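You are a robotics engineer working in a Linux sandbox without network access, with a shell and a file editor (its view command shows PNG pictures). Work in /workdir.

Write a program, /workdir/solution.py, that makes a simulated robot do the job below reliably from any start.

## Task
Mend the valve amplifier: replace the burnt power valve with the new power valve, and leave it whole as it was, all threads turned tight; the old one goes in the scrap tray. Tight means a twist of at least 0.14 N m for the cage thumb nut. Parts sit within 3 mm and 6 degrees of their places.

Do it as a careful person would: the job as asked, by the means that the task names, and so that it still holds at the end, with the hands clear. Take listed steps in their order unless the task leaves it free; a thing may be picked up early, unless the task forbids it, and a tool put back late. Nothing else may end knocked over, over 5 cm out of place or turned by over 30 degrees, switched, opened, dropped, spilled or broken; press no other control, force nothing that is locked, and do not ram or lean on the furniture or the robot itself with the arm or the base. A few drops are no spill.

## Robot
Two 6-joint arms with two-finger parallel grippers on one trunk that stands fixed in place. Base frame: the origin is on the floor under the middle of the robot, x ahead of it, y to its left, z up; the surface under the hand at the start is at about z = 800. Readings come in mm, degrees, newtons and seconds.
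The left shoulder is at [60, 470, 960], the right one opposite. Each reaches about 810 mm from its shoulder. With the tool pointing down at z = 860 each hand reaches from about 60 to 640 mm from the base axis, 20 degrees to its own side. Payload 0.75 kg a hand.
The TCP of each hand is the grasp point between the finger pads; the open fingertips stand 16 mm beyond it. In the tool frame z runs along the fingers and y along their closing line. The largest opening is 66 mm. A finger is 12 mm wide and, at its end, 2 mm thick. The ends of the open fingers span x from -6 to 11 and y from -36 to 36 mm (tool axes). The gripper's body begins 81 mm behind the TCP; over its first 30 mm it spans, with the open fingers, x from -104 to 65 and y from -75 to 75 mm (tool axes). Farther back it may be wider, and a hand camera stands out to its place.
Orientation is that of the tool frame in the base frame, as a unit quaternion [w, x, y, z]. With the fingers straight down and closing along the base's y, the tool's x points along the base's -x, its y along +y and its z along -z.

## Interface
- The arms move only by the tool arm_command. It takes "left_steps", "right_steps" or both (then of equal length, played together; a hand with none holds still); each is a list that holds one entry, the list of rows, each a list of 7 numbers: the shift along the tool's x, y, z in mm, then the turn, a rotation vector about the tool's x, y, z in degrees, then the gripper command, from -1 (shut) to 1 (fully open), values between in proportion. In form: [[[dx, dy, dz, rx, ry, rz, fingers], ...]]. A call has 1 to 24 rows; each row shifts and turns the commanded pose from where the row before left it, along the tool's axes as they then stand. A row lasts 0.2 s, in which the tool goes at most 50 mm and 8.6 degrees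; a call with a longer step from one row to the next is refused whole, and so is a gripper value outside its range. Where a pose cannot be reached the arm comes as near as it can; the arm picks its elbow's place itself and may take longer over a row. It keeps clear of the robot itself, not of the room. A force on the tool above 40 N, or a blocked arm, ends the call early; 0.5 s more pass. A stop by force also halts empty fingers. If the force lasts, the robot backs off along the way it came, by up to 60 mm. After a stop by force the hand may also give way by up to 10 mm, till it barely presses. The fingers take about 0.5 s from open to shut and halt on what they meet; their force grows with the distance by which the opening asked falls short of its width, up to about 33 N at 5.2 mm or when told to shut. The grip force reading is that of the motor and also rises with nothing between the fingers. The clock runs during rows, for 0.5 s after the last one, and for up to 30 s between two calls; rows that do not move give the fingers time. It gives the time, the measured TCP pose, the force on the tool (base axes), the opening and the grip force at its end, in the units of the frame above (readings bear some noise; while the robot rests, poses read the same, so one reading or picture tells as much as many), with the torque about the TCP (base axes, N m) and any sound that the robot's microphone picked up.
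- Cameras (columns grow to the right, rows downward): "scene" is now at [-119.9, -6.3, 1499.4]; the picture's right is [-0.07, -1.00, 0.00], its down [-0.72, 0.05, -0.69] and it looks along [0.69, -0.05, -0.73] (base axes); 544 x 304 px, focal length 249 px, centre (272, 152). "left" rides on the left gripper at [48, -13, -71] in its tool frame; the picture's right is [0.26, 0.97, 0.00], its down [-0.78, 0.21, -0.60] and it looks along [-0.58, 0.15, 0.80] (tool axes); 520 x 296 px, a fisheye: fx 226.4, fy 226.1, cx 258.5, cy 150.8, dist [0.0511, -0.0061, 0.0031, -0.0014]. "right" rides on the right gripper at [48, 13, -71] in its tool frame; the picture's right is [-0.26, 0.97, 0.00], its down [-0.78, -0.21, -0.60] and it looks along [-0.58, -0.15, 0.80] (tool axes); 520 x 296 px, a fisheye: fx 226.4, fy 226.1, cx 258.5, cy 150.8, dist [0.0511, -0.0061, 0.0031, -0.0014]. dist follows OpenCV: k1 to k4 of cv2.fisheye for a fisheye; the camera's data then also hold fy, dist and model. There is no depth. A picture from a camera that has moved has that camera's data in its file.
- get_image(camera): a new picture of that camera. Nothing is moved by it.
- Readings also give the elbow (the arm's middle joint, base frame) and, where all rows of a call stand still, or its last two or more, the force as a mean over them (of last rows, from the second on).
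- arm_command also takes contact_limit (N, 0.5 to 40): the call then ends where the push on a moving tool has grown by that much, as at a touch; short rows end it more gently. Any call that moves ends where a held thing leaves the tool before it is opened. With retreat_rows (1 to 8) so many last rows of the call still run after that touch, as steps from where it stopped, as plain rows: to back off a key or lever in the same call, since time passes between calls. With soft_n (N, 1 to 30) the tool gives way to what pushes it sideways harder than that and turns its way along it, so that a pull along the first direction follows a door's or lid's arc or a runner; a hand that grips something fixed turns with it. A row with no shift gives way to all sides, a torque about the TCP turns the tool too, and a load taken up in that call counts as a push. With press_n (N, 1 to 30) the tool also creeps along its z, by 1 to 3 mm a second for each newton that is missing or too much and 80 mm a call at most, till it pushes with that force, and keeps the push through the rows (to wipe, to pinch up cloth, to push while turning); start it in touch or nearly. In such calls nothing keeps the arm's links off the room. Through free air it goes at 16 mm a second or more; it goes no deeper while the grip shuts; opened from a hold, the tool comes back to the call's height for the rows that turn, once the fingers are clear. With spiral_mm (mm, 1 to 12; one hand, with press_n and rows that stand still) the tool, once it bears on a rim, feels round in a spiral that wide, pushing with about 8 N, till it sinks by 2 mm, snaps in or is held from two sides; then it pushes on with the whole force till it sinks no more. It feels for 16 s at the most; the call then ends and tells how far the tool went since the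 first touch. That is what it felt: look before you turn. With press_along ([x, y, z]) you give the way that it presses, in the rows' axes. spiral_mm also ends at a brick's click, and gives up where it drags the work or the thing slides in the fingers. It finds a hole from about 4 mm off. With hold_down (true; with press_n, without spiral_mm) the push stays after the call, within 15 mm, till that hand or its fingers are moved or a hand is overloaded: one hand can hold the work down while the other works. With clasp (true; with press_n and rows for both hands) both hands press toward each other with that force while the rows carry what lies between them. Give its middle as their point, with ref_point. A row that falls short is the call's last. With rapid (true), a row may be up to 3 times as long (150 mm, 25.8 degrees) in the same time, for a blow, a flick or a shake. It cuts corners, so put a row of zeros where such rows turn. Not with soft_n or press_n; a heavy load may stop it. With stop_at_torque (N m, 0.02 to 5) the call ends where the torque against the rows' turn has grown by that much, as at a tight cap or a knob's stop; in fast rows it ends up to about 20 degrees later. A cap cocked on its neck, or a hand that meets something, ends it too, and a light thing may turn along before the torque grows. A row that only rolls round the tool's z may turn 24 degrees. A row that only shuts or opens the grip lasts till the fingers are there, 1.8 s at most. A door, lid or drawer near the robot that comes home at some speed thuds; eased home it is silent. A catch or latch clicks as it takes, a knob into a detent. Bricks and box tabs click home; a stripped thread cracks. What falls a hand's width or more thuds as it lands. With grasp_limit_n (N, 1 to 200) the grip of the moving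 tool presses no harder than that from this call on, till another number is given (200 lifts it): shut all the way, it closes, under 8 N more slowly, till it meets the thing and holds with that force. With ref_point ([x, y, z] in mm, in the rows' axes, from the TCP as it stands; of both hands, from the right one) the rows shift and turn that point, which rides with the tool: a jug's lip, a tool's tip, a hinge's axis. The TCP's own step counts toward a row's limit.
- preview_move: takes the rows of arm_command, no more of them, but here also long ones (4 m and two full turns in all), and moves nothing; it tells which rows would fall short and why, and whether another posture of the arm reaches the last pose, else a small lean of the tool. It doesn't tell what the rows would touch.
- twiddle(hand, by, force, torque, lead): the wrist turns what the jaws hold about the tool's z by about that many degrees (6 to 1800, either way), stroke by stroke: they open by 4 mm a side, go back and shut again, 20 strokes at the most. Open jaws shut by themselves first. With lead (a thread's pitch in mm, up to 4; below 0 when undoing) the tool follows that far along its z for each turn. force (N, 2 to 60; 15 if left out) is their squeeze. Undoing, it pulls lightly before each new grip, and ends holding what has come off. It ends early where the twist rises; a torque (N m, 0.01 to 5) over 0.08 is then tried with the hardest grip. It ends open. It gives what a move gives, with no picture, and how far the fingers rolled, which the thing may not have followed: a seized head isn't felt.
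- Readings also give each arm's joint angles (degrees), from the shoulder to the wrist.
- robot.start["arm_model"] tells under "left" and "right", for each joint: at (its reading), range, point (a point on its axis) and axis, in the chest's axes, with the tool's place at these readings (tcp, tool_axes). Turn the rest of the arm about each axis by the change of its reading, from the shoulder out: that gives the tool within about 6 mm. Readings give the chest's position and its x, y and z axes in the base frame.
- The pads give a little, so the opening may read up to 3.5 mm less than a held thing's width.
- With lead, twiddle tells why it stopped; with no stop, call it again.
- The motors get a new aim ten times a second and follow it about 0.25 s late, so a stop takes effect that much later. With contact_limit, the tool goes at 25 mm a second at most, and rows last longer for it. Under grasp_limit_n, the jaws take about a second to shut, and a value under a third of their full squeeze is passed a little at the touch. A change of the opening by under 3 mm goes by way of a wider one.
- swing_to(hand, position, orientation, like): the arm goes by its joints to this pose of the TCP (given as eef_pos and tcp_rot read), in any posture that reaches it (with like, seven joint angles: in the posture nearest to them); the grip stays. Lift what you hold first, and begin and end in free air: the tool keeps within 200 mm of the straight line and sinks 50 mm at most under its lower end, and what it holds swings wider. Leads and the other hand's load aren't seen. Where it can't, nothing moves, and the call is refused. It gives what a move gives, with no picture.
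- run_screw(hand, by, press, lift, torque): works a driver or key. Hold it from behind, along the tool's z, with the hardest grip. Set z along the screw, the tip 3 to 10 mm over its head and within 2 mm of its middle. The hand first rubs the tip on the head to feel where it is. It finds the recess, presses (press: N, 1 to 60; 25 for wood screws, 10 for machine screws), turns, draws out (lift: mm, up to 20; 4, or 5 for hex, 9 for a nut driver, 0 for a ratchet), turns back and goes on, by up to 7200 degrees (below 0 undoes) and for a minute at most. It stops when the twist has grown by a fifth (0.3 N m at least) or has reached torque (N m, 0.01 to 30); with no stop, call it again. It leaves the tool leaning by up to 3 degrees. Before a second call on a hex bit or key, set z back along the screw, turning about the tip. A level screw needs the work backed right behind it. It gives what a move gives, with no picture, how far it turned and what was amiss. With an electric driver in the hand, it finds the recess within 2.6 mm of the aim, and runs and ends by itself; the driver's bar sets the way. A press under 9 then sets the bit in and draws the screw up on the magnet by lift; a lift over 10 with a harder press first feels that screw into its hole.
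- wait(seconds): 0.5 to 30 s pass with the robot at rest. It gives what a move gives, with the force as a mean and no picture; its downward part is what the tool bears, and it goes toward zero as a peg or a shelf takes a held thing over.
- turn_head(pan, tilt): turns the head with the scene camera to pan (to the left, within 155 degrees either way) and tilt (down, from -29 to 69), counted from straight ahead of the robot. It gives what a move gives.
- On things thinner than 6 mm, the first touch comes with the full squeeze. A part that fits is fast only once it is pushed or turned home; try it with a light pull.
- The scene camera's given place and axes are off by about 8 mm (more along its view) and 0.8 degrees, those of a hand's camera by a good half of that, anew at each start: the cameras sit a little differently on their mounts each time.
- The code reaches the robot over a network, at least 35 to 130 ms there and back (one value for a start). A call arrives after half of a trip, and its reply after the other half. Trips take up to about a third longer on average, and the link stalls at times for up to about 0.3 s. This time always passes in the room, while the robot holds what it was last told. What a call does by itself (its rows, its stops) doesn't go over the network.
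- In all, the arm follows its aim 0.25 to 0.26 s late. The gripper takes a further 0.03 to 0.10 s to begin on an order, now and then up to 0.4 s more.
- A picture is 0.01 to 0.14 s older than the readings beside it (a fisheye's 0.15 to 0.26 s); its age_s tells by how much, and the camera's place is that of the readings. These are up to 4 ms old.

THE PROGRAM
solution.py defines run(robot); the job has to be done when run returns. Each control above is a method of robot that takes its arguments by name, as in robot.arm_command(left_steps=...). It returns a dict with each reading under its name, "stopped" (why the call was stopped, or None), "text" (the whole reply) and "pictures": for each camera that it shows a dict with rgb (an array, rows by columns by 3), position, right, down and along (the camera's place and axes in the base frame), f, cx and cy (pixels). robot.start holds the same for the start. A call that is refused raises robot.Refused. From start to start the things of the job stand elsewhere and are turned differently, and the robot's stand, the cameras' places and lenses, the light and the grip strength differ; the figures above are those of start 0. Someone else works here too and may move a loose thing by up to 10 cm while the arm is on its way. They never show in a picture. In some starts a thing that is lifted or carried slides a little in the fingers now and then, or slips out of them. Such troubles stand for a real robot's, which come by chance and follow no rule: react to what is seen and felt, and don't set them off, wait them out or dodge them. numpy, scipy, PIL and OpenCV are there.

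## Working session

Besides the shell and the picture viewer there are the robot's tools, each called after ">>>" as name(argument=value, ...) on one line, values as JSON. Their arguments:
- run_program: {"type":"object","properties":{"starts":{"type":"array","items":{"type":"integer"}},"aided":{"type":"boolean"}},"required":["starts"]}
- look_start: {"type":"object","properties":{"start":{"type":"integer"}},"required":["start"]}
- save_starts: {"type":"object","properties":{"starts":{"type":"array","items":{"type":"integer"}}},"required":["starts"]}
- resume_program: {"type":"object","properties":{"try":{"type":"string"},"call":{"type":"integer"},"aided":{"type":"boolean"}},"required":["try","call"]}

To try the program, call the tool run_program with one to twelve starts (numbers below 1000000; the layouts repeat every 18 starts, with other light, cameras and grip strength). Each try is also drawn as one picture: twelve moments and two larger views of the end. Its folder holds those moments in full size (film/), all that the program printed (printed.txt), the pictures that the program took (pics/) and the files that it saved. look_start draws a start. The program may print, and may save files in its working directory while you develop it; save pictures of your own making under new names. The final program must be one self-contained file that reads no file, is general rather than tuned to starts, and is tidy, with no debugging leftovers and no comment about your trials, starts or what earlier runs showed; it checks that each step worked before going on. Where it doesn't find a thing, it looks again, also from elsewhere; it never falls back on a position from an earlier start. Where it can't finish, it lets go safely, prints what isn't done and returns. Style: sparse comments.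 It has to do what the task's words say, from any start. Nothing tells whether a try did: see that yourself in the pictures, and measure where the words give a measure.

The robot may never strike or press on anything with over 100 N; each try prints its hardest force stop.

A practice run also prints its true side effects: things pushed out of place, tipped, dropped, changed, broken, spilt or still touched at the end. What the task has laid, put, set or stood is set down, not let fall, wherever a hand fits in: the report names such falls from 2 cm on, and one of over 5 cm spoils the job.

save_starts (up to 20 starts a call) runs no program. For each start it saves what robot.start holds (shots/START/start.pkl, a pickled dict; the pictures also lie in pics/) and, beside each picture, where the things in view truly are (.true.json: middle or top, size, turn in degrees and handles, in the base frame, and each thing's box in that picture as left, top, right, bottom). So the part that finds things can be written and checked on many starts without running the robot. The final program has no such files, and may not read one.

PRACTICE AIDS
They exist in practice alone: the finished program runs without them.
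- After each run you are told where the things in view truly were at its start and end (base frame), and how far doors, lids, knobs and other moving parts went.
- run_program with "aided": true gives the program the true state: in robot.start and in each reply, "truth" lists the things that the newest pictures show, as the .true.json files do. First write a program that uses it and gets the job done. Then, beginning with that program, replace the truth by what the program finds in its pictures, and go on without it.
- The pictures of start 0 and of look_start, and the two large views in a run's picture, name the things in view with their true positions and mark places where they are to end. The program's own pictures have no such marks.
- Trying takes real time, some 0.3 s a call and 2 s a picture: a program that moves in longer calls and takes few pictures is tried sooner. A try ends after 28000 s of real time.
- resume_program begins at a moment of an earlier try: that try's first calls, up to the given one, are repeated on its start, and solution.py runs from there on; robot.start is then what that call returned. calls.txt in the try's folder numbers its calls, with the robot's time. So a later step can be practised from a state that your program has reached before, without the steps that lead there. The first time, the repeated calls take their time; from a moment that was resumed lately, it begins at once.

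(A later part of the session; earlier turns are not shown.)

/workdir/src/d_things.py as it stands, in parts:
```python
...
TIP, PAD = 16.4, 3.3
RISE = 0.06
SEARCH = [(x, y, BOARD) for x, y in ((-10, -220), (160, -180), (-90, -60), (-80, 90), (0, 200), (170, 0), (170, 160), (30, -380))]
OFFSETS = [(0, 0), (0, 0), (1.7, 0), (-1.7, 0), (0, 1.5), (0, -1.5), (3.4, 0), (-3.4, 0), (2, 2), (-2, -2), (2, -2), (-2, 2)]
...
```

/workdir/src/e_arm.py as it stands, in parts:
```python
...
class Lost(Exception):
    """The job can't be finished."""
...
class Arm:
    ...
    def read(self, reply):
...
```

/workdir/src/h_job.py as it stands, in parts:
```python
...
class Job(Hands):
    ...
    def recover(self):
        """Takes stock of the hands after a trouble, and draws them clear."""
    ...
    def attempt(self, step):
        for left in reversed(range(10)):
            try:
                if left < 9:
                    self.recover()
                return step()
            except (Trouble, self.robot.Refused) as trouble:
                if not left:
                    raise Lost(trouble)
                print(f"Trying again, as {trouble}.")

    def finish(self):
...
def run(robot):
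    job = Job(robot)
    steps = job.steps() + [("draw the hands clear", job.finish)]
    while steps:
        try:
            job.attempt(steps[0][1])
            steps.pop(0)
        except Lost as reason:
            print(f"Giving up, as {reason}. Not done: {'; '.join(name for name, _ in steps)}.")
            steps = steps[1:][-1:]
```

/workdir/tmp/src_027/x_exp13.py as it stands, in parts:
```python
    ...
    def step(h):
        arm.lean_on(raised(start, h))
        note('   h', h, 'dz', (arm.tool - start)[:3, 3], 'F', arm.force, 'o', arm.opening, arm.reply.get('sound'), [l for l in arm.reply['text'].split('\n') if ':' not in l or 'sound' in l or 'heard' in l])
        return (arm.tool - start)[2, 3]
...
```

View /workdir/runs/055_start1236/film.png

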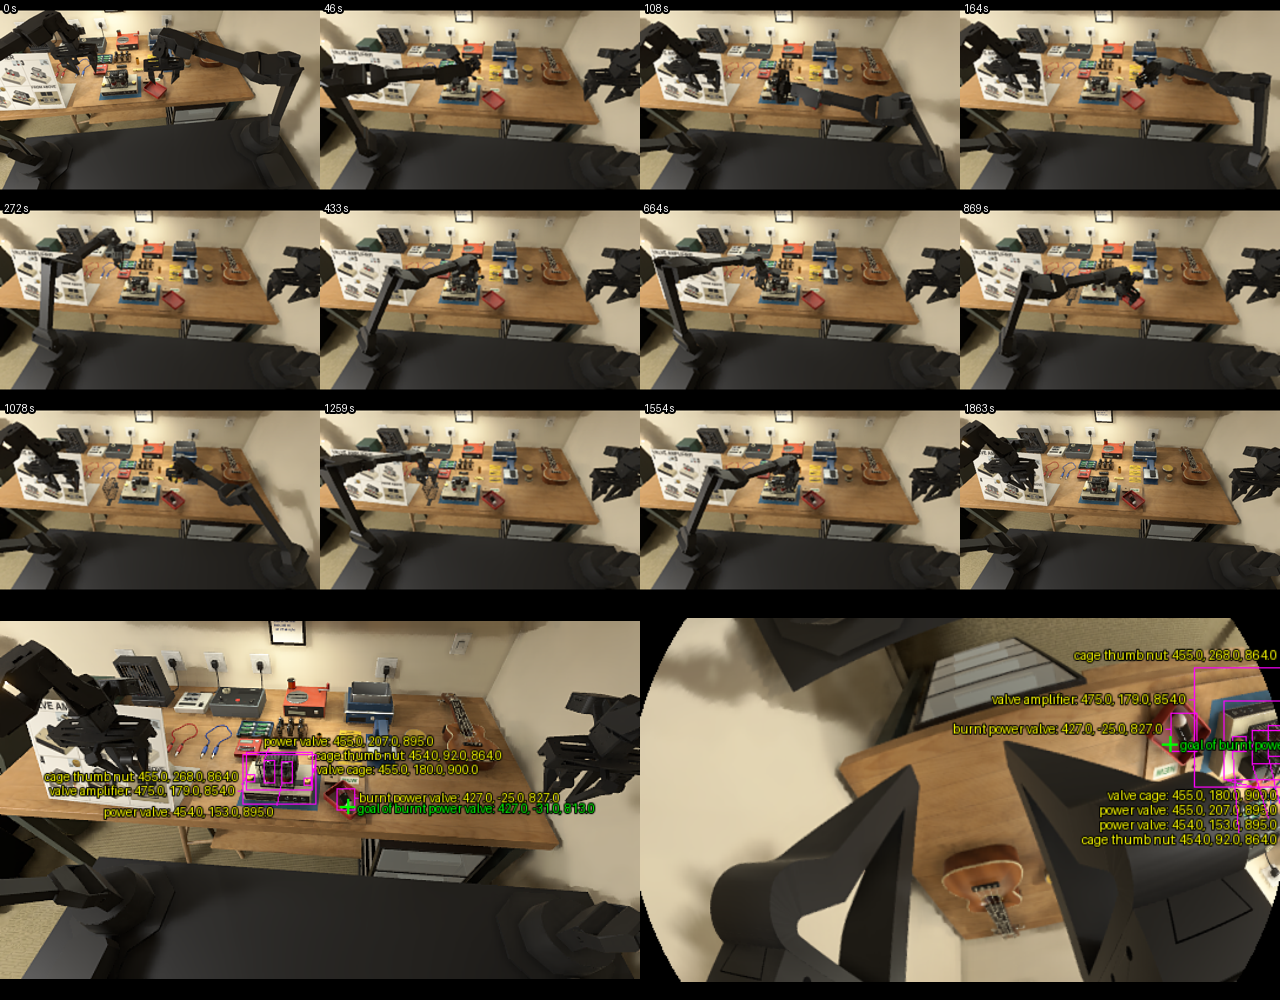

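```bash
cd /workdir; for s in 1369 1274; do echo "## $s"; grep -v ' look ' runs/055_start$s/notes.txt | sed 's/  */ /g' | cut -c1-200 | awk '/step 8/{p=1} /step 9/{p=0} p' | head -24; done; for s in 1293 1426 1445; do echo "## $s"; grep '==' runs/055_start$s/notes.txt | cut -c1-22 | tr '\n' ' '; echo; done
```

```text
## 1369
== [308] t=775 step 8 fit the new valve
 [308] plan(new valve amplifier) -> (left T[-2.48 0. 56.38]/[ 0. 130. 0.] T[-51.64 53.93 823.8 ]/[-101.8 48. 106.8] 1.00) T=T[-51.64 53.93 823.8 ]/[-102.4 40.3 102. ]
 [312] check(new valve ) -> None T=T[-49.67 54.67 823.75]/[-100.6 49.3 105.8] fit 41 0.52 slid 0.67 [1.05 0.73] m 0.77
 [314] recover() -> None
== [314] t=801 step 8 fit the new valve
 [314] plan(new valve amplifier) -> (left T[-2.48 0. 66.38]/[ 0. 130. 0.] T[-49.67 54.67 823.75]/[-100.6 49.3 105.8] 1.00) T=T[-49.67 54.67 823.75]/[-100.6 49.3 105.8]
 [316] check(new valve ) -> None T=T[-50.83 55.49 823.65]/[-101.2 48.7 106.2] fit 15 0.35 slid 0.79 [1.38 0.69] m 0.74
 [318] recover() -> None
== [318] t=818 step 8 fit the new valve
 [318] plan(new valve amplifier) -> (left T[-2.48 0. 56.38]/[ 0. 130. 0.] T[-50.83 55.49 823.65]/[-101.2 48.7 106.2] 1.00) T=T[-50.83 55.49 823.65]/[-101.2 48.7 106.2]
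 [320] check(new valve ) -> None T=T[-50. 55.43 823.65]/[-100.7 49.2 105.8] fit 45 0.64 slid 0.64 [0.22 0.05] m 0.75
 [322] recover() -> None
== [322] t=832 step 8 fit the new valve
 [322] plan(new valve amplifier) -> (left T[-6.31 0. 59.6 ]/[ 0. 130. 0.] T[-50. 55.43 823.65]/[-100.7 49.2 105.8] 1.00) T=T[-50. 55.43 823.65]/[-100.7 49.2 105.8]
 [324] check(new valve ) -> None T=T[-49.92 55.3 823.61]/[-100.6 49.2 105.8] fit 46 0.66 slid 0.66 [0.28 0.47] m 0.75
 [327] check(new valve 1.50) -> None T=T[-49.71 55.2 823.66]/[-100.6 49.2 105.8] fit 50 0.58 slid 0.64 [0.39 0.29] m 0.73
 [339] close(new valve left) -> None held=T[-4.24 -0.01 60.35]/[ 0. 129.7 0.3] F [-1.2 0.1 0.1] o 25.7
 [342] check_held(new valve) -> held=T[-4.48 -0.1 61.23]/[ 0. 127.4 0.2] F [-2.2 -0.4 0.6] o 25.7 fit 26 0.25 slid 0.69 [2.4 2.27]
 [345] check_held(new valve) -> held=T[-4.43 -0.13 61.26]/[ 0. 127.3 0.2] F [ 0.9 0.1 -1.1] o 25.7 fit 35 0.49 slid 0.5 [0.56 0.22]
 [349] check_held(new valve) -> held=T[-4.41 -0.14 61.28]/[ 0. 127.3 0.2] F [ 0.7 -0.4 -1.6] o 25.7 fit 36 0.5 slid 0.49 [0.72 0.68]
 [361] SOUND snap
 [361] lower(new valve 15) -> 0.35 held=T[-4.41 -0.14 61.28]/[ 0. 127.3 0.2] F [-4.9 1.3 6.7] o 25.7
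 [361] goes_in(new valve 11) -> True held=T[-4.41 -0.14 61.28]/[ 0. 127.3 0.2]
 [362] put(new valve amplifier 11) -> left T=T[ -0.76 -27.28 855.5 ]/[ 0. 0. 29.7]
## 1274
== [323] t=802 step 8 fit the new valve
 [323] plan(new valve amplifier) -> (right T[-10.26 0. 55.16]/[ 0. 100. 0.] T[-95.08 -9.92 824.6 ]/[ 66.3 68.4 -44.7] 1.00) T=T[-95.08 -9.92 824.6 ]/[ 57.9 78.1 -56. ]
 [326] check(new valve ) -> None T=T[-92.26 -8.54 824.62]/[ 65.7 68.9 -44.1] fit 23 0.21 slid 0.56 [3.69 0.94] m 0.86
 [328] recover() -> None
== [328] t=820 step 8 fit the new valve
 [328] plan(new valve amplifier) -> (right T[-10.26 0. 55.16]/[ 0. 100. 0.] T[-92.26 -8.54 824.62]/[ 69.5 64. -38.4] 1.00) T=T[-92.26 -8.54 824.62]/[ 65.7 68.9 -44.1]
 [330] check(new valve ) -> None T=T[-91.92 -8.93 824.73]/[ 70.1 63.9 -38.7] fit 55 0.6 slid 0.51 [0.32 0.88] m 0.9
 [334] check(new valve 1.50) -> None T=T[-91.92 -8.88 824.83]/[ 70.2 64. -38.7] fit 61 0.6 slid 0.66 [0.39 0.57] m 0.88
 [337] close(new valve right) -> None held=T[-9.99 -0.05 55.55]/[ -0.2 100. 0.2] F [ 0.5 0.9 -0.9] o 25.6
 [340] check_held(new valve) -> held=T[-10.01 -0.13 55.33]/[-0.2 99.9 0.2] F [ 0.4 2. -0.6] o 25.6 fit 71 0.67 slid 0.69 [0.57 1.03]
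 [342] check_held(new valve) -> held=T[-10.01 -0.19 55.24]/[-0.2 99.9 0.2] F [ 0.2 -1.1 0. ] o 25.6 fit 54 0.62 slid 0.62 [0.23 0.49]
 [344] check_held(new valve) -> held=T[-10.01 -0.26 55.22]/[-0.2 99.9 0.2] F [ 0.4 -0.8 -0.4] o 25.6 fit 55 0.6 slid 0.61 [0.3 0.55]
 [355] SOUND snap
 [356] lower(new valve 15) -> 0.10 held=T[-10.01 -0.26 55.22]/[-0.2 99.9 0.2] F [-4. -4.9 7.9] o 25.6
 [356] goes_in(new valve 11) -> True held=T[-10.01 -0.26 55.22]/[-0.2 99.9 0.2]
 [357] put(new valve amplifier 11) -> right T=T[ -0.73 -27.07 855.5 ]/[ 0. 0. -0.1]
 [359] check(new valve ) -> None T=T[ -0.53 -27.31 855.47]/[-0. -0. -0.1] fit 39 0.54 slid 0.54 [1.18 0. ] m 0.56
## 1293
== [0] t=0 step 0 find == [56] t=136 step 1 f == [62] t=148 step 2 f == [76] t=182 step 3 t == [201] t=474 step 4  == [299] t=724 step 5  == [333] t=792 step 6  == [335] t=798 step 7  == [372] t=882 step 8  == [416] t=967 step 9  == [456] t=1042 step 1 == [596] t=1336 step 1 
## 1426
== [0] t=0 step 0 find == [58] t=144 step 1 f == [65] t=160 step 2 f == [83] t=200 step 3 t == [199] t=468 step 4  == [294] t=705 step 5  == [329] t=774 step 6  == [331] t=780 step 7  == [369] t=864 step 8  == [411] t=937 step 9  == [451] t=1010 step 1 == [620] t=1332 step 1 
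## 1445
== [0] t=0 step 0 find == [60] t=141 step 1 f == [66] t=156 step 2 f == [83] t=198 step 3 t == [197] t=464 step 4  == [294] t=708 step 5  == [322] t=766 step 6  == [324] t=772 step 7  == [355] t=850 step 8  == [394] t=922 step 9  == [436] t=996 step 10 == [566] t=1285 step 1 
```

```bash
cd /workdir; grep -v ' look ' runs/055_start1426/notes.txt | sed 's/  */ /g' | cut -c1-150 | awk '/step 10/{p=1} /step 11/{p=0} p' ; grep -v ' look ' runs/055_start1293/notes.txt | sed 's/  */ /g' | cut -c1-150 | awk '/step 10/{p=1} /step 11/{p=0} p'
```

```text
== [451] t=1010 step 10 screw a thumb nut on tight
 [451] plan(thumb nut amplifier) -> (right T[ 0. 0. 21.6]/[ 0. 180. 0.] T[ 36.37 -86.87 852.7 ]/[-0. 0. 90.9] 1.00) T=T[ 36.37 -86.87 852.7 ]/[-0. 0. 
 [455] check(thumb nut ) -> None T=T[ 35.1 -89.4 852.7]/[-0. -0. 90.9] fit 12 0.38 slid 0.81 [1.13 0. ] m 0.7
 [461] check(thumb nut 1.50) -> None T=T[ 35.84 -87.17 852.71]/[-0. -0. 90.9] fit 39 0.93 slid 0.93 [0.13 0. ] m 0.84
 [468] close(thumb nut right) -> None held=T[ 0.63 0. 20.87]/[ 0. -180. 0.2] F [ 1.1 0.6 -0.3] o 20.5
 [470] check_held(thumb nut) -> held=T[ 0.62 -0.05 20.84]/[ 0. -180. 0.2] F [-0.3 -0.4 -1.7] o 20.5 fit 39 0.98 slid 0.98 [0.76 0.32]
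 [486] hop(right) -> True
 [487] check_held(thumb nut) -> held=T[ 0.62 -0.07 20.81]/[ 0. -180. 0.2] F [-1. -1.6 -1.6] o 20.5 fit 37 0.92 slid 0.93 [0.74 0.38]
 [496] check_held(thumb nut) -> held=T[ 0.62 -0.09 20.8 ]/[ 0. -180. 0.2] F [1.5 2.6 0. ] o 20.5 fit 36 0.9 slid 0.9 [0.45 0.18]
 [500] lower(thumb nut 4) -> 0.09 held=T[ 0.62 -0.09 20.8 ]/[ 0. -180. 0.2] F [-2.2 -3.7 6.6] o 20.5
 [501] put(thumb nut amplifier 0.00) -> right T=T[ 0.46 -89.12 861.1 ]/[ 0. 0. 91.]
 [512] centre_on(thumb nut right 4.40) -> 5.52 T=T[ 0.34 -88.58 862.22]/[-0. 0. 91.]
 [521] centre_on(thumb nut right 4.62) -> 4.08 T=T[ -0.71 -88.74 860.78]/[-0. -0. 90.8]
 [532] centre_on(thumb nut right 3.18) -> 2.92 T=T[ -1.63 -89.04 859.62]/[-0. -0. 90.6]
 [540] centre_on(thumb nut right 2.02) -> 1.92 T=T[ -2.29 -89.04 858.62]/[-0. -0. 90.4]
 [549] centre_on(thumb nut right 1.02) -> 1.18 T=T[ -2.15 -89.05 857.88]/[-0. -0. 90.3]
 [559] tighten(right) -> False
 [571] centre_on(thumb nut right 0.52) -> 0.60 T=T[ -2.1 -89.44 857.3 ]/[ 0. -0. 90.2]
 [581] tighten(right) -> False
 [591] centre_on(thumb nut right 0.30) -> 0.43 T=T[ -2.67 -89.39 857.13]/[-0. -0. 90.1]
 [610] tighten(right) -> True
 [619] centre_on(thumb nut right 0) -> 0.26 T=T[ -2.49 -89.28 856.96]/[ 0. 0. 90.1]
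== [456] t=1042 step 10 screw a thumb nut on tight
 [456] plan(thumb nut amplifier) -> (right T[ 0. 0. 21.6]/[ 0. 180. 0.] T[ 35.95 -87.67 852.7 ]/[ 0. 0. 89.7] 1.00) T=T[ 35.95 -87.67 852.7 ]/[ 0. 0. 
 [460] check(thumb nut ) -> None T=T[ 35.49 -88.02 852.7 ]/[ 0. 0. 89.7] fit 28 0.93 slid 0.97 [0.37 0. ] m 0.78
 [469] check(thumb nut 1.50) -> None T=T[ 35.66 -87.92 852.71]/[ 0. 0. 89.7] fit 38 0.93 slid 0.95 [0.1 0. ] m 0.8
 [473] close(thumb nut right) -> None held=T[-0.05 0. 21.16]/[ 0. 180. 0.] F [-0.4 -1. 0.1] o 20.4
 [475] check_held(thumb nut) -> held=T[-0.05 0.02 21.12]/[ -0. -180. -0.] F [-0.5 0.4 -1.5] o 20.4 fit 33 0.89 slid 0.89 [1.07 0.1 ]
 [489] hop(right) -> True
 [490] check_held(thumb nut) -> held=T[-0.03 0.04 21.11]/[ -0. -180. -0.] F [1.9 2.9 1.3] o 20.4 fit 29 0.78 slid 0.82 [1.01 0.34]
 [492] check_held(thumb nut) -> held=T[-0.03 0.06 21.08]/[ -0. -180. -0.] F [1.6 2.4 0.1] o 20.4 fit 31 0.82 slid 0.84 [0.89 0. ]
 [499] lower(thumb nut 4) -> 0.11 held=T[-0.03 0.06 21.08]/[ -0. -180. -0.] F [-3.3 -3.7 10.2] o 20.4
 [500] put(thumb nut amplifier 0.00) -> right T=T[ -0.46 -88.9 861.1 ]/[ 0. 0. 89.7]
 [502] centre_on(thumb nut right 4.40) -> 5.20 T=T[ -0.57 -89.08 861.9 ]/[ 0. -0. 89.7]
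 [510] centre_on(thumb nut right 4.30) -> 4.36 T=T[ -1.09 -89.02 861.06]/[ 0. -0. 89.6]
 [518] centre_on(thumb nut right 3.46) -> 3.01 T=T[ -1.79 -89.31 859.71]/[-0. -0. 89.5]
 [527] centre_on(thumb nut right 2.11) -> 2.06 T=T[ -2.44 -89.42 858.76]/[-0. -0. 89.3]
 [537] centre_on(thumb nut right 1.16) -> 1.01 T=T[ -3.47 -89.64 857.71]/[-0. -0. 89.1]
 [547] tighten(right) -> False
 [552] centre_on(thumb nut right 0.53) -> 0.90 T=T[ -4.06 -89.71 857.6 ]/[-0. -0. 89.]
 [562] tighten(right) -> False
 [567] centre_on(thumb nut right 0.54) -> 0.42 T=T[ -4.82 -89.85 857.12]/[-0. -0. 88.8]
 [577] tighten(right) -> False
 [585] centre_on(thumb nut right 0.12) -> 0.29 T=T[ -4.88 -89.8 856.99]/[ 0. 0. 88.7]
 [593] tighten(right) -> True
 [595] centre_on(thumb nut right 0) -> 0.41 T=T[ -4.81 -89.87 857.11]/[ 0. -0. 88.6]
```

```bash
cd /workdir; export OMP_NUM_THREADS=1; python3 - <<'E'
def sub(f,a,b,n=1):
    s=open(f).read(); assert s.count(a)==n,(f,a,s.count(a)); open(f,'w').write(s.replace(a,b))
sub('src/h_job.py','''        for left in reversed(range(10)):
            try:
                if left < 9:
                    self.recover()
                return step()
            except (Trouble, self.robot.Refused) as trouble:
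                if not left:
                    raise Lost(trouble)
                print(f"Trying again, as {trouble}.")
''','''        for count in range(1, ATTEMPTS + 1):
            try:
                if count > 1:
                    self.recover()
                return step()
            except (Trouble, self.robot.Refused) as trouble:
                if count == ATTEMPTS:
                    raise
                print(f"Trying again, as {trouble}.")
''')
sub('src/h_job.py','        except Lost as reason:\n','        except Exception as reason:\n')
sub('src/d_things.py','RISE = 0.06\n','RISE = 0.06  # of a thumb nut in one stroke\nATTEMPTS = 14\n')
E
./build.sh f_bench g_hands h_job x_log; tail -12 src/h_job.py
```

```text
def run(robot):
    job = Job(robot)
    steps = job.steps() + [("draw the hands clear", job.finish)]
    while steps:
        try:
            job.attempt(steps[0][1])
            steps.pop(0)
        except Exception as reason:
            print(f"Giving up, as {reason}. Not done: {'; '.join(name for name, _ in steps)}.")
            steps = steps[1:][-1:]
```

>>> run_program(starts=[1464,1483,1502,1521,1540,1559,1578,1597,1616,1635,1654,1673])

```text
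start 1464: the program ran to its end; ended at 1543 s after 704 calls; force stops 0; side effects: none; picture: runs/056_start1464/film.png
truly, at the start (base frame, mm): valve cage middle [355.0, 80.0, 900.0], turned -90.0 degrees; power valve middle [355.0, 107.0, 895.0], turned -90.0 degrees; power valve middle [490.0, -17.0, 839.0], turned 122.0 degrees; cage thumb nut middle [355.0, 168.0, 864.0], turned -90.0 degrees; cage thumb nut middle [355.0, -8.0, 864.0], turned -90.0 degrees; burnt power valve middle [355.0, 53.0, 895.0], turned -90.0 degrees; scrap tray top [320.0, -120.0, 813.0], turned -90.0 degrees; scrap tray middle [320.0, -120.0, 821.0], turned -90.0 degrees; valve amplifier middle [375.0, 80.0, 854.0], turned -90.0 degrees; amplifier service board middle [360.0, 80.0, 812.0], turned -90.0 degrees; guitar bridge middle [530.0, -25.0, 806.0], turned -90.0 degrees; plastic card middle [540.0, -140.0, 801.0], turned -89.0 degrees; pick punch lever middle [553.0, -250.0, 880.0], turned to -0.0 degrees (shut 0.0, open 10.0); pickup bobbin middle [525.0, 90.0, 807.0], turned -87.0 degrees; brass slide middle [600.0, -25.0, 825.0], turned -90.0 degrees; cell tester middle [550.0, 230.0, 814.0], turned -90.0 degrees
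truly, at the end (base frame, mm): valve cage middle [353.0, 81.0, 900.0], turned -89.0 degrees; power valve middle [353.0, 107.0, 895.0], turned -89.0 degrees; power valve middle [354.0, 53.0, 895.0], turned 146.0 degrees; cage thumb nut middle [352.0, 168.0, 864.0], turned -130.0 degrees; cage thumb nut middle [355.0, -8.0, 864.0], turned -64.0 degrees; burnt power valve middle [320.0, -119.0, 828.0], turned -179.0 degrees; scrap tray top [320.0, -120.0, 813.0], turned -90.0 degrees; amplifier leaflet middle [347.0, 577.0, 933.0], turned -89.0 degrees; scrap tray middle [320.0, -120.0, 821.0], turned -90.0 degrees; pick punch lever middle [553.0, -250.0, 880.0], turned to -0.0 degrees (shut 0.0, open 10.0); valve amplifier middle [374.0, 80.0, 854.0], turned -89.0 degrees; jack plug middle [518.0, 390.0, 807.0], turned -90.0 degrees; jack plug middle [518.0, 350.0, 807.0], turned -90.0 degrees
truly, parts that move: pick punch lever turns from 0 (shut) to 10 (open) degrees: -0 at the start, -0 to -0 on the way, -0 at the end; cell tester test button slides from 0 (shut) to 3 (open) mm: -0 at the start, -0 to -0 on the way, -0 at the end

start 1483: the program ran to its end; ended at 1468 s after 644 calls; force stops 0; side effects: none; picture: runs/056_start1483/film.png
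truly, at the start (base frame, mm): valve cage middle [355.0, 80.0, 900.0], turned -90.0 degrees; power valve middle [355.0, 107.0, 895.0], turned -90.0 degrees; power valve middle [486.0, -18.0, 839.0], turned 144.0 degrees; cage thumb nut middle [355.0, 168.0, 864.0], turned -90.0 degrees; cage thumb nut middle [355.0, -8.0, 864.0], turned -90.0 degrees; burnt power valve middle [355.0, 53.0, 895.0], turned -90.0 degrees; scrap tray top [327.0, -126.0, 813.0], turned -79.0 degrees; scrap tray middle [327.0, -126.0, 821.0], turned -79.0 degrees; valve amplifier middle [375.0, 80.0, 854.0], turned -90.0 degrees; amplifier service board middle [360.0, 80.0, 812.0], turned -90.0 degrees; pick punch lever middle [553.0, -250.0, 880.0], turned to -0.0 degrees (shut 0.0, open 10.0); plastic card middle [540.0, -140.0, 801.0], turned -89.0 degrees; guitar bridge middle [530.0, -25.0, 806.0], turned -90.0 degrees; brass slide middle [600.0, -25.0, 825.0], turned -90.0 degrees; plastic card middle [605.0, -140.0, 801.0], turned -91.0 degrees; pickup bobbin middle [525.0, 90.0, 807.0], turned -87.0 degrees
truly, at the end (base frame, mm): valve cage middle [353.0, 79.0, 900.0], turned -91.0 degrees; power valve middle [353.0, 106.0, 895.0], turned -91.0 degrees; power valve middle [352.0, 52.0, 895.0], turned 173.0 degrees; cage thumb nut middle [353.0, 167.0, 864.0], turned -77.0 degrees; cage thumb nut middle [352.0, -9.0, 864.0], turned -95.0 degrees; burnt power valve middle [330.0, -125.0, 828.0], turned -168.0 degrees; scrap tray top [328.0, -126.0, 813.0], turned -79.0 degrees; amplifier leaflet middle [365.0, 619.0, 933.0], turned -91.0 degrees; scrap tray middle [328.0, -126.0, 821.0], turned -79.0 degrees; pick punch lever middle [553.0, -250.0, 880.0], turned to -0.0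 degrees (shut 0.0, open 10.0); valve amplifier middle [372.0, 79.0, 854.0], turned -91.0 degrees; jack plug middle [518.0, 390.0, 807.0], turned -90.0 degrees; jack plug middle [518.0, 350.0, 807.0], turned -90.0 degrees
truly, parts that move: pick punch lever turns from 0 (shut) to 10 (open) degrees: -0 at the start, -0 to -0 on the way, -0 at the end; cell tester test button slides from 0 (shut) to 3 (open) mm: -0 at the start, -0 to -0 on the way, -0 at the end

start 1502: the program ran to its end; ended at 4111 s after 2566 calls; force stops 0; side effects: none; picture: runs/056_start1502/film.png
truly, at the start (base frame, mm): valve cage middle [355.0, 80.0, 900.0], turned -90.0 degrees; power valve middle [355.0, 107.0, 895.0], turned -90.0 degrees; power valve middle [492.0, -74.0, 819.0], turned 72.0 degrees; cage thumb nut middle [355.0, 168.0, 864.0], turned -90.0 degrees; cage thumb nut middle [355.0, -8.0, 864.0], turned -90.0 degrees; burnt power valve middle [355.0, 53.0, 895.0], turned -90.0 degrees; scrap tray top [320.0, -120.0, 813.0], turned -90.0 degrees; valve amplifier middle [375.0, 80.0, 854.0], turned -90.0 degrees; amplifier service board middle [360.0, 80.0, 812.0], turned -90.0 degrees; scrap tray middle [320.0, -120.0, 821.0], turned -90.0 degrees; cell tester middle [550.0, 230.0, 814.0], turned -90.0 degrees; jack plug middle [518.0, 350.0, 807.0], turned -90.0 degrees; pickup bobbin middle [525.0, 90.0, 807.0], turned -87.0 degrees; jack plug middle [518.0, 390.0, 807.0], turned -90.0 degrees; pickup bobbin middle [575.0, 90.0, 807.0], turned -88.0 degrees; rechargeable cell middle [638.0, 200.0, 811.0], turned -90.0 degrees
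truly, at the end (base frame, mm): valve cage middle [360.0, 260.0, 856.0], turned -180.0 degrees; power valve middle [358.0, 102.0, 895.0], turned -90.0 degrees; power valve middle [358.0, 48.0, 895.0], turned 147.0 degrees; cage thumb nut middle [395.0, 163.0, 860.0], turned -4.0 degrees; cage thumb nut middle [395.0, -12.0, 860.0], turned -11.0 degrees; burnt power valve middle [326.0, -120.0, 827.0], turned -179.0 degrees; scrap tray top [325.0, -122.0, 813.0], turned -90.0 degrees; amplifier leaflet middle [348.0, 609.0, 933.0], turned -88.0 degrees; scrap tray middle [325.0, -122.0, 821.0], turned -90.0 degrees; pick punch lever middle [553.0, -250.0, 880.0], turned to -0.0 degrees (shut 0.0, open 10.0); jack plug middle [518.0, 390.0, 807.0], turned -90.0 degrees; jack plug middle [518.0, 350.0, 807.0], turned -90.0 degrees; valve amplifier middle [378.0, 75.0, 854.0], turned -90.0 degrees
truly, parts that move: pick punch lever turns from 0 (shut) to 10 (open) degrees: -0 at the start, -0 to -0 on the way, -0 at the end; cell tester test button slides from 0 (shut) to 3 (open) mm: -0 at the start, -0 to -0 on the way, -0 at the end
Trying again, as the scrap tray is not where it was.
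Trying again, as the cage does not go into its place.
Trying again, as the cage does not go into its place.
Trying again, as the cage does not go into its place.
Trying again, as the cage does not go into its place.
Trying again, as the cage does not go into its place.
Trying again, as the cage does not go into its place.
Trying again, as the cage does not go into its place.
Trying again, as the cage does not go into its place.
Trying again, as the cage does not go into its place.
Trying again, as the cage does not go into its place.
Trying again, as the cage does not go into its place.
Trying again, as the cage does not go into its place.
Trying again, as the cage does not go into its place.
Giving up, as the cage does not go into its place. Not done: put the cage back; screw a thumb nut on tight; screw a thumb nut on tight; draw the hands clear.

start 1521: the program ran to its end; ended at 1438 s after 625 calls; force stops 0; side effects: none; picture: runs/056_start1521/film.png
truly, at the start (base frame, mm): valve cage middle [355.0, 180.0, 900.0], turned -90.0 degrees; power valve middle [355.0, 207.0, 895.0], turned -90.0 degrees; power valve middle [521.0, 14.0, 815.0], turned 27.0 degrees; cage thumb nut middle [355.0, 268.0, 864.0], turned -90.0 degrees; cage thumb nut middle [355.0, 92.0, 864.0], turned -90.0 degrees; burnt power valve middle [355.0, 153.0, 895.0], turned -90.0 degrees; scrap tray top [320.0, -20.0, 813.0], turned -90.0 degrees; valve amplifier middle [375.0, 180.0, 854.0], turned -90.0 degrees; scrap tray middle [320.0, -20.0, 821.0], turned -90.0 degrees; amplifier service board middle [360.0, 180.0, 812.0], turned -90.0 degrees; pickup bobbin middle [525.0, 190.0, 807.0], turned -87.0 degrees; cell tester middle [550.0, 330.0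, 814.0], turned -90.0 degrees; pick punch lever middle [553.0, -150.0, 880.0], turned to -0.0 degrees (shut 0.0, open 10.0); pickup bobbin middle [575.0, 190.0, 807.0], turned -88.0 degrees; plastic card middle [540.0, -40.0, 801.0], turned -89.0 degrees; guitar bridge middle [530.0, 75.0, 806.0], turned -90.0 degrees
truly, at the end (base frame, mm): valve cage middle [355.0, 179.0, 900.0], turned -89.0 degrees; power valve middle [354.0, 207.0, 895.0], turned -89.0 degrees; power valve middle [355.0, 153.0, 895.0], turned -19.0 degrees; cage thumb nut middle [353.0, 268.0, 864.0], turned -15.0 degrees; cage thumb nut middle [356.0, 92.0, 864.0], turned -42.0 degrees; burnt power valve middle [326.0, -21.0, 827.0], turned 0.0 degrees; scrap tray top [319.0, -20.0, 813.0], turned -90.0 degrees; valve amplifier middle [374.0, 180.0, 854.0], turned -89.0 degrees; amplifier service board middle [361.0, 180.0, 812.0], turned -90.0 degrees; amplifier leaflet middle [370.0, 708.0, 933.0], turned -91.0 degrees; jack plug middle [518.0, 450.0, 807.0], turned -90.0 degrees
truly, parts that move: pick punch lever turns from 0 (shut) to 10 (open) degrees: -0 at the start, -0 to -0 on the way, -0 at the end; cell tester test button slides from 0 (shut) to 3 (open) mm: -0 at the start, -0 to -0 on the way, -0 at the end

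start 1540: the program ran to its end; ended at 1668 s after 756 calls; force stops 0; side effects: none; picture: runs/056_start1540/film.png
truly, at the start (base frame, mm): valve cage middle [405.0, 30.0, 900.0], turned -90.0 degrees; power valve middle [405.0, 57.0, 895.0], turned -90.0 degrees; power valve middle [543.0, -180.0, 839.0], turned 102.0 degrees; cage thumb nut middle [405.0, 118.0, 864.0], turned -90.0 degrees; cage thumb nut middle [405.0, -58.0, 864.0], turned -90.0 degrees; burnt power valve middle [405.0, 3.0, 895.0], turned -90.0 degrees; scrap tray top [370.0, -170.0, 813.0], turned -90.0 degrees; valve amplifier middle [425.0, 30.0, 854.0], turned -90.0 degrees; amplifier service board middle [410.0, 30.0, 812.0], turned -90.0 degrees; scrap tray middle [370.0, -170.0, 821.0], turned -90.0 degrees; pickup bobbin middle [575.0, 40.0, 807.0], turned -87.0 degrees; cell tester middle [600.0, 180.0, 814.0], turned -90.0 degrees; jack plug middle [568.0, 300.0, 807.0], turned -90.0 degrees; pickup bobbin middle [625.0, 40.0, 807.0], turned -88.0 degrees; guitar bridge middle [580.0, -75.0, 806.0], turned -90.0 degrees; jack plug middle [568.0, 340.0, 807.0], turned -90.0 degrees
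truly, at the end (base frame, mm): valve cage middle [404.0, 29.0, 900.0], turned -89.0 degrees; power valve middle [403.0, 56.0, 895.0], turned -89.0 degrees; power valve middle [404.0, 2.0, 895.0], turned 125.0 degrees; cage thumb nut middle [402.0, 117.0, 864.0], turned 134.0 degrees; cage thumb nut middle [405.0, -59.0, 864.0], turned -109.0 degrees; burnt power valve middle [376.0, -169.0, 827.0], turned 179.0 degrees; scrap tray top [370.0, -170.0, 813.0], turned -90.0 degrees; amplifier leaflet middle [402.0, 565.0, 933.0], turned -90.0 degrees; scrap tray middle [370.0, -170.0, 821.0], turned -90.0 degrees
truly, parts that move: pick punch lever turns from 0 (shut) to 10 (open) degrees: -0 at the start, -0 to -0 on the way, -0 at the end; cell tester test button slides from 0 (shut) to 3 (open) mm: -0 at the start, -0 to -0 on the way, -0 at the end
Trying again, as the cage is not where it was.
Trying again, as the cage needs another grip.

start 1559: the program ran to its end; ended at 1549 s after 694 calls; force stops 0; side effects: none; picture: runs/056_start1559/film.png
truly, at the start (base frame, mm): valve cage middle [355.0, 80.0, 900.0], turned -90.0 degrees; power valve middle [355.0, 107.0, 895.0], turned -90.0 degrees; power valve middle [267.0, 84.0, 823.0], turned -97.0 degrees; cage thumb nut middle [355.0, 168.0, 864.0], turned -90.0 degrees; cage thumb nut middle [355.0, -8.0, 864.0], turned -90.0 degrees; burnt power valve middle [355.0, 53.0, 895.0], turned -90.0 degrees; scrap tray top [320.0, -120.0, 813.0], turned -90.0 degrees; valve amplifier middle [375.0, 80.0, 854.0], turned -90.0 degrees; scrap tray middle [320.0, -120.0, 821.0], turned -90.0 degrees; amplifier service board middle [360.0, 80.0, 812.0], turned -90.0 degrees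; pickup bobbin middle [525.0, 90.0, 807.0], turned -87.0 degrees; cell tester middle [550.0, 230.0, 814.0], turned -90.0 degrees; guitar bridge middle [530.0, -25.0, 806.0], turned -90.0 degrees; pickup bobbin middle [575.0, 90.0, 807.0], turned -88.0 degrees; plastic card middle [540.0, -140.0, 801.0], turned -89.0 degrees; jack plug middle [518.0, 350.0, 807.0], turned -90.0 degrees
truly, at the end (base frame, mm): valve cage middle [353.0, 79.0, 900.0], turned -91.0 degrees; power valve middle [353.0, 106.0, 895.0], turned -91.0 degrees; power valve middle [352.0, 52.0, 895.0], turned -171.0 degrees; cage thumb nut middle [354.0, 167.0, 864.0], turned -101.0 degrees; cage thumb nut middle [352.0, -9.0, 864.0], turned -166.0 degrees; burnt power valve middle [328.0, -119.0, 828.0], turned -179.0 degrees; scrap tray top [320.0, -120.0, 813.0], turned -90.0 degrees; amplifier leaflet middle [363.0, 613.0, 933.0], turned -88.0 degrees; scrap tray middle [320.0, -120.0, 821.0], turned -90.0 degrees; pick punch lever middle [553.0, -250.0, 880.0], turned to -0.0 degrees (shut 0.0, open 10.0); valve amplifier middle [373.0, 79.0, 854.0], turned -91.0 degrees; jack plug middle [518.0, 390.0, 807.0], turned -90.0 degrees; jack plug middle [518.0, 350.0, 807.0], turned -90.0 degrees
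truly, parts that move: pick punch lever turns from 0 (shut) to 10 (open) degrees: -0 at the start, -0 to -0 on the way, -0 at the end; cell tester test button slides from 0 (shut) to 3 (open) mm: -0 at the start, -0 to -0 on the way, -0 at the end

start 1578: the program ran to its end; ended at 1700 s after 723 calls; force stops 0; side effects: none; picture: runs/056_start1578/film.png
truly, at the start (base frame, mm): valve cage middle [455.0, 180.0, 900.0], turned -90.0 degrees; power valve middle [455.0, 207.0, 895.0], turned -90.0 degrees; power valve middle [674.0, -59.0, 815.0], turned -9.0 degrees; cage thumb nut middle [455.0, 268.0, 864.0], turned -90.0 degrees; burnt power valve middle [455.0, 153.0, 895.0], turned -90.0 degrees; scrap tray top [427.0, -31.0, 813.0], turned 47.0 degrees; scrap tray middle [427.0, -31.0, 821.0], turned 47.0 degrees; valve amplifier middle [475.0, 180.0, 854.0], turned -90.0 degrees; amplifier service board middle [460.0, 180.0, 812.0], turned -90.0 degrees; pickup bobbin middle [625.0, 190.0, 807.0], turned -87.0 degrees; cell tester middle [650.0, 330.0, 814.0], turned -90.0 degrees; pick punch lever middle [653.0, -150.0, 880.0], turned to -0.0 degrees (shut 0.0, open 10.0); guitar bridge middle [630.0, 75.0, 806.0], turned -90.0 degrees; pickup bobbin middle [675.0, 190.0, 807.0], turned -88.0 degrees; plastic card middle [640.0, -40.0, 801.0], turned -89.0 degrees; jack plug middle [618.0, 450.0, 807.0], turned -90.0 degrees
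truly, at the end (base frame, mm): valve cage middle [454.0, 180.0, 900.0], turned -90.0 degrees; power valve middle [455.0, 207.0, 895.0], turned -90.0 degrees; power valve middle [454.0, 153.0, 895.0], turned 116.0 degrees; cage thumb nut middle [455.0, 268.0, 864.0], turned -54.0 degrees; cage thumb nut middle [454.0, 92.0, 864.0], turned -142.0 degrees; burnt power valve middle [430.0, -26.0, 828.0], turned 124.0 degrees; scrap tray top [427.0, -31.0, 813.0], turned 47.0 degrees; valve amplifier middle [475.0, 179.0, 854.0], turned -90.0 degrees
truly, parts that move: pick punch lever turns from 0 (shut) to 10 (open) degrees: -0 at the start, -0 to -0 on the way, -0 at the end; cell tester test button slides from 0 (shut) to 3 (open) mm: -0 at the start, -0 to -0 on the way, -0 at the end; top spares drawers spares drawer slides from 0 (shut) to 328 (open) mm: 0 at the start, 0 to 0 on the way, 0 at the end; ultrasonic cleaner start button slides from 0 (shut) to 3 (open) mm: -0 at the start, -0 to -0 on the way, -0 at the end
Trying again, as the new valve needs another grip.

start 1597: the program ran to its end; ended at 1530 s after 674 calls; force stops 0; side effects: none; picture: runs/056_start1597/film.png
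truly, at the start (base frame, mm): valve cage middle [355.0, 80.0, 900.0], turned -90.0 degrees; power valve middle [355.0, 107.0, 895.0], turned -90.0 degrees; power valve middle [482.0, 9.0, 839.0], turned 127.0 degrees; cage thumb nut middle [355.0, 168.0, 864.0], turned -90.0 degrees; cage thumb nut middle [355.0, -8.0, 864.0], turned -90.0 degrees; burnt power valve middle [355.0, 53.0, 895.0], turned -90.0 degrees; scrap tray top [320.0, -120.0, 813.0], turned -90.0 degrees; valve amplifier middle [375.0, 80.0, 854.0], turned -90.0 degrees; amplifier service board middle [360.0, 80.0, 812.0], turned -90.0 degrees; scrap tray middle [320.0, -120.0, 821.0], turned -90.0 degrees; pickup bobbin middle [525.0, 90.0, 807.0], turned -87.0 degrees; cell tester middle [550.0, 230.0, 814.0], turned -90.0 degrees; pickup bobbin middle [575.0, 90.0, 807.0], turned -88.0 degrees; guitar bridge middle [530.0, -25.0, 806.0], turned -90.0 degrees; jack plug middle [518.0, 350.0, 807.0], turned -90.0 degrees; pick punch lever middle [553.0, -250.0, 880.0], turned to -0.0 degrees (shut 0.0, open 10.0)
truly, at the end (base frame, mm): valve cage middle [352.0, 79.0, 900.0], turned -89.0 degrees; power valve middle [352.0, 106.0, 895.0], turned -89.0 degrees; power valve middle [353.0, 52.0, 895.0], turned 158.0 degrees; cage thumb nut middle [351.0, 167.0, 864.0], turned 37.0 degrees; cage thumb nut middle [354.0, -9.0, 864.0], turned -40.0 degrees; burnt power valve middle [320.0, -118.0, 828.0], turned -179.0 degrees; scrap tray top [321.0, -120.0, 813.0], turned -90.0 degrees; amplifier leaflet middle [346.0, 594.0, 933.0], turned -89.0 degrees; scrap tray middle [321.0, -120.0, 821.0], turned -90.0 degrees; pick punch lever middle [553.0, -250.0, 880.0], turned to -0.0 degrees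 (shut 0.0, open 10.0); valve amplifier middle [372.0, 80.0, 854.0], turned -89.0 degrees; jack plug middle [518.0, 390.0, 807.0], turned -90.0 degrees; jack plug middle [518.0, 350.0, 807.0], turned -90.0 degrees
truly, parts that move: pick punch lever turns from 0 (shut) to 10 (open) degrees: -0 at the start, -0 to -0 on the way, -0 at the end; cell tester test button slides from 0 (shut) to 3 (open) mm: -0 at the start, -0 to -0 on the way, -0 at the end
Trying again, as the left hand was stopped: stopped in row 9 (left hand): the held thing left the tool; the commanded pose is now the measured one.

start 1616: the program ran to its end; ended at 1628 s after 746 calls; force stops 0; side effects: none; picture: runs/056_start1616/film.png
truly, at the start (base frame, mm): valve cage middle [355.0, 30.0, 900.0], turned -90.0 degrees; power valve middle [355.0, 57.0, 895.0], turned -90.0 degrees; power valve middle [271.0, -18.0, 824.0], turned 16.0 degrees; cage thumb nut middle [355.0, 118.0, 864.0], turned -90.0 degrees; cage thumb nut middle [355.0, -58.0, 864.0], turned -90.0 degrees; burnt power valve middle [355.0, 3.0, 895.0], turned -90.0 degrees; scrap tray top [320.0, -170.0, 813.0], turned -90.0 degrees; scrap tray middle [320.0, -170.0, 821.0], turned -90.0 degrees; valve amplifier middle [375.0, 30.0, 854.0], turned -90.0 degrees; amplifier service board middle [360.0, 30.0, 812.0], turned -90.0 degrees; guitar bridge middle [530.0, -75.0, 806.0], turned -90.0 degrees; pickup bobbin middle [525.0, 40.0, 807.0], turned -87.0 degrees; plastic card middle [540.0, -190.0, 801.0], turned -89.0 degrees; pick punch lever middle [553.0, -300.0, 880.0], turned to -0.0 degrees (shut 0.0, open 10.0); cell tester middle [550.0, 180.0, 814.0], turned -90.0 degrees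; brass slide middle [600.0, -75.0, 825.0], turned -90.0 degrees
truly, at the end (base frame, mm): valve cage middle [352.0, 30.0, 900.0], turned -90.0 degrees; power valve middle [352.0, 57.0, 895.0], turned -90.0 degrees; power valve middle [352.0, 3.0, 895.0], turned 56.0 degrees; cage thumb nut middle [352.0, 118.0, 864.0], turned -82.0 degrees; cage thumb nut middle [352.0, -58.0, 864.0], turned 66.0 degrees; burnt power valve middle [323.0, -165.0, 827.0], turned 180.0 degrees; scrap tray top [321.0, -170.0, 813.0], turned -90.0 degrees; amplifier leaflet middle [360.0, 566.0, 933.0], turned -88.0 degrees; scrap tray middle [321.0, -170.0, 821.0], turned -90.0 degrees; pick punch lever middle [553.0, -300.0, 880.0], turned to -0.0 degrees (shut 0.0, open 10.0); jack plug middle [518.0, 340.0, 807.0], turned -90.0 degrees
truly, parts that move: pick punch lever turns from 0 (shut) to 10 (open) degrees: -0 at the start, -0 to -0 on the way, -0 at the end; cell tester test button slides from 0 (shut) to 3 (open) mm: -0 at the start, -0 to -0 on the way, -0 at the end
Trying again, as the right hand was stopped: stopped in row 8 (right hand): the held thing left the tool; the commanded pose is now the measured one.

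start 1635: the program ran to its end; ended at 1519 s after 641 calls; force stops 0; side effects: none; picture: runs/056_start1635/film.png
truly, at the start (base frame, mm): valve cage middle [405.0, 30.0, 900.0], turned -90.0 degrees; power valve middle [405.0, 57.0, 895.0], turned -90.0 degrees; power valve middle [318.0, 157.0, 823.0], turned -91.0 degrees; cage thumb nut middle [405.0, 118.0, 864.0], turned -90.0 degrees; cage thumb nut middle [405.0, -58.0, 864.0], turned -90.0 degrees; burnt power valve middle [405.0, 3.0, 895.0], turned -90.0 degrees; scrap tray top [370.0, -170.0, 813.0], turned -90.0 degrees; scrap tray middle [370.0, -170.0, 821.0], turned -90.0 degrees; valve amplifier middle [425.0, 30.0, 854.0], turned -90.0 degrees; amplifier service board middle [410.0, 30.0, 812.0], turned -90.0 degrees; guitar bridge middle [580.0, -75.0, 806.0], turned -90.0 degrees; plastic card middle [590.0, -190.0, 801.0], turned -89.0 degrees; cell tester middle [600.0, 180.0, 814.0], turned -90.0 degrees; pickup bobbin middle [575.0, 40.0, 807.0], turned -87.0 degrees; pick punch lever middle [603.0, -300.0, 880.0], turned to -0.0 degrees (shut 0.0, open 10.0); jack plug middle [568.0, 300.0, 807.0], turned -90.0 degrees
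truly, at the end (base frame, mm): valve cage middle [407.0, 30.0, 900.0], turned -90.0 degrees; power valve middle [406.0, 57.0, 895.0], turned -90.0 degrees; power valve middle [406.0, 3.0, 895.0], turned 108.0 degrees; cage thumb nut middle [366.0, 313.0, 811.0], turned 88.0 degrees; cage thumb nut middle [407.0, -58.0, 864.0], turned -133.0 degrees; burnt power valve middle [377.0, -169.0, 828.0], turned -180.0 degrees; scrap tray top [371.0, -170.0, 813.0], turned -90.0 degrees; amplifier leaflet middle [406.0, 541.0, 933.0], turned -88.0 degrees; scrap tray middle [371.0, -170.0, 821.0], turned -90.0 degrees
truly, parts that move: pick punch lever turns from 0 (shut) to 10 (open) degrees: -0 at the start, -0 to -0 on the way, -0 at the end; cell tester test button slides from 0 (shut) to 3 (open) mm: -0 at the start, -0 to -0 on the way, -0 at the end; top spares drawers spares drawer slides from 0 (shut) to 328 (open) mm: 0 at the start, 0 to 0 on the way, 0 at the end; ukulele g string slides from 0 (shut) to 2 (open) mm: -0 at the start, -0 to -0 on the way, -0 at the end; ultrasonic cleaner power switch turns from -7 (shut) to 7 (open) degrees: -7 at the start, -7 to -7 on the way, -7 at the end
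Trying again, as the cage is not where it was.
Trying again, as the thumb nut is not on its stud.
Giving up, as the thumb nut can't be found. Not done: screw a thumb nut on tight; draw the hands clear.

start 1654: the program ran to its end; ended at 1433 s after 631 calls; force stops 0; side effects: none; picture: runs/056_start1654/film.png
truly, at the start (base frame, mm): valve cage middle [355.0, 30.0, 900.0], turned -90.0 degrees; power valve middle [355.0, 57.0, 895.0], turned -90.0 degrees; power valve middle [505.0, -159.0, 839.0], turned 62.0 degrees; cage thumb nut middle [355.0, 118.0, 864.0], turned -90.0 degrees; cage thumb nut middle [355.0, -58.0, 864.0], turned -90.0 degrees; burnt power valve middle [355.0, 3.0, 895.0], turned -90.0 degrees; scrap tray top [320.0, -170.0, 813.0], turned -90.0 degrees; scrap tray middle [320.0, -170.0, 821.0], turned -90.0 degrees; valve amplifier middle [375.0, 30.0, 854.0], turned -90.0 degrees; amplifier service board middle [360.0, 30.0, 812.0], turned -90.0 degrees; pickup bobbin middle [525.0, 40.0, 807.0], turned -87.0 degrees; guitar bridge middle [530.0, -75.0, 806.0], turned -90.0 degrees; pick punch lever middle [553.0, -300.0, 880.0], turned to -0.0 degrees (shut 0.0, open 10.0); plastic card middle [540.0, -190.0, 801.0], turned -89.0 degrees; cell tester middle [550.0, 180.0, 814.0], turned -90.0 degrees; pickup bobbin middle [575.0, 40.0, 807.0], turned -88.0 degrees
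truly, at the end (base frame, mm): valve cage middle [356.0, 31.0, 900.0], turned -90.0 degrees; power valve middle [355.0, 57.0, 895.0], turned -90.0 degrees; power valve middle [355.0, 3.0, 895.0], turned 85.0 degrees; cage thumb nut middle [355.0, 118.0, 864.0], turned -38.0 degrees; cage thumb nut middle [354.0, -58.0, 864.0], turned 169.0 degrees; burnt power valve middle [324.0, -167.0, 827.0], turned 176.0 degrees; scrap tray top [321.0, -170.0, 813.0], turned -90.0 degrees; amplifier leaflet middle [364.0, 549.0, 933.0], turned -90.0 degrees; scrap tray middle [321.0, -170.0, 821.0], turned -90.0 degrees; pick punch lever middle [553.0, -300.0, 880.0], turned to -0.0 degrees (shut 0.0, open 10.0)
truly, parts that move: pick punch lever turns from 0 (shut) to 10 (open) degrees: -0 at the start, -0 to -0 on the way, -0 at the end; cell tester test button slides from 0 (shut) to 3 (open) mm: -0 at the start, -0 to -0 on the way, -0 at the end

start 1673: the program ran to its end; ended at 1604 s after 717 calls; force stops 0; side effects: none; picture: runs/056_start1673/film.png
truly, at the start (base frame, mm): valve cage middle [355.0, -20.0, 900.0], turned -90.0 degrees; power valve middle [355.0, 7.0, 895.0], turned -90.0 degrees; power valve middle [460.0, -193.0, 824.0], turned -19.0 degrees; cage thumb nut middle [355.0, 68.0, 864.0], turned -90.0 degrees; cage thumb nut middle [355.0, -108.0, 864.0], turned -90.0 degrees; burnt power valve middle [355.0, -47.0, 895.0], turned -90.0 degrees; scrap tray top [321.0, -205.0, 813.0], turned 97.0 degrees; valve amplifier middle [375.0, -20.0, 854.0], turned -90.0 degrees; pick punch lever middle [553.0, -350.0, 880.0], turned to -0.0 degrees (shut 0.0, open 10.0); scrap tray middle [321.0, -205.0, 821.0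], turned 97.0 degrees; amplifier service board middle [360.0, -20.0, 812.0], turned -90.0 degrees; plastic card middle [540.0, -240.0, 801.0], turned -89.0 degrees; guitar bridge middle [530.0, -125.0, 806.0], turned -90.0 degrees; cell tester middle [550.0, 130.0, 814.0], turned -90.0 degrees; pick punch middle [585.0, -350.0, 837.0], turned -90.0 degrees; pickup bobbin middle [525.0, -10.0, 807.0], turned -87.0 degrees
truly, at the end (base frame, mm): valve cage middle [354.0, -19.0, 900.0], turned -90.0 degrees; power valve middle [353.0, 7.0, 895.0], turned -90.0 degrees; power valve middle [353.0, -47.0, 895.0], turned -116.0 degrees; cage thumb nut middle [353.0, 68.0, 864.0], turned 156.0 degrees; cage thumb nut middle [353.0, -108.0, 864.0], turned -39.0 degrees; burnt power valve middle [326.0, -202.0, 827.0], turned -173.0 degrees; scrap tray top [321.0, -205.0, 813.0], turned 97.0 degrees; amplifier leaflet middle [355.0, 493.0, 933.0], turned -90.0 degrees; scrap tray middle [321.0, -205.0, 821.0], turned 97.0 degrees; pick punch lever middle [553.0, -350.0, 880.0], turned to -0.0 degrees (shut 0.0, open 10.0); jack plug middle [518.0, 385.0, 807.0], turned -90.0 degrees; jack plug middle [518.0, 425.0, 807.0], turned -90.0 degrees
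truly, parts that move: pick punch lever turns from 0 (shut) to 10 (open) degrees: -0 at the start, -0 to -0 on the way, -0 at the end; cell tester test button slides from 0 (shut) to 3 (open) mm: -0 at the start, -0 to -0 on the way, -0 at the end
Trying again, as the new valve has moved.
Trying again, as the new valve needs another grip.
```

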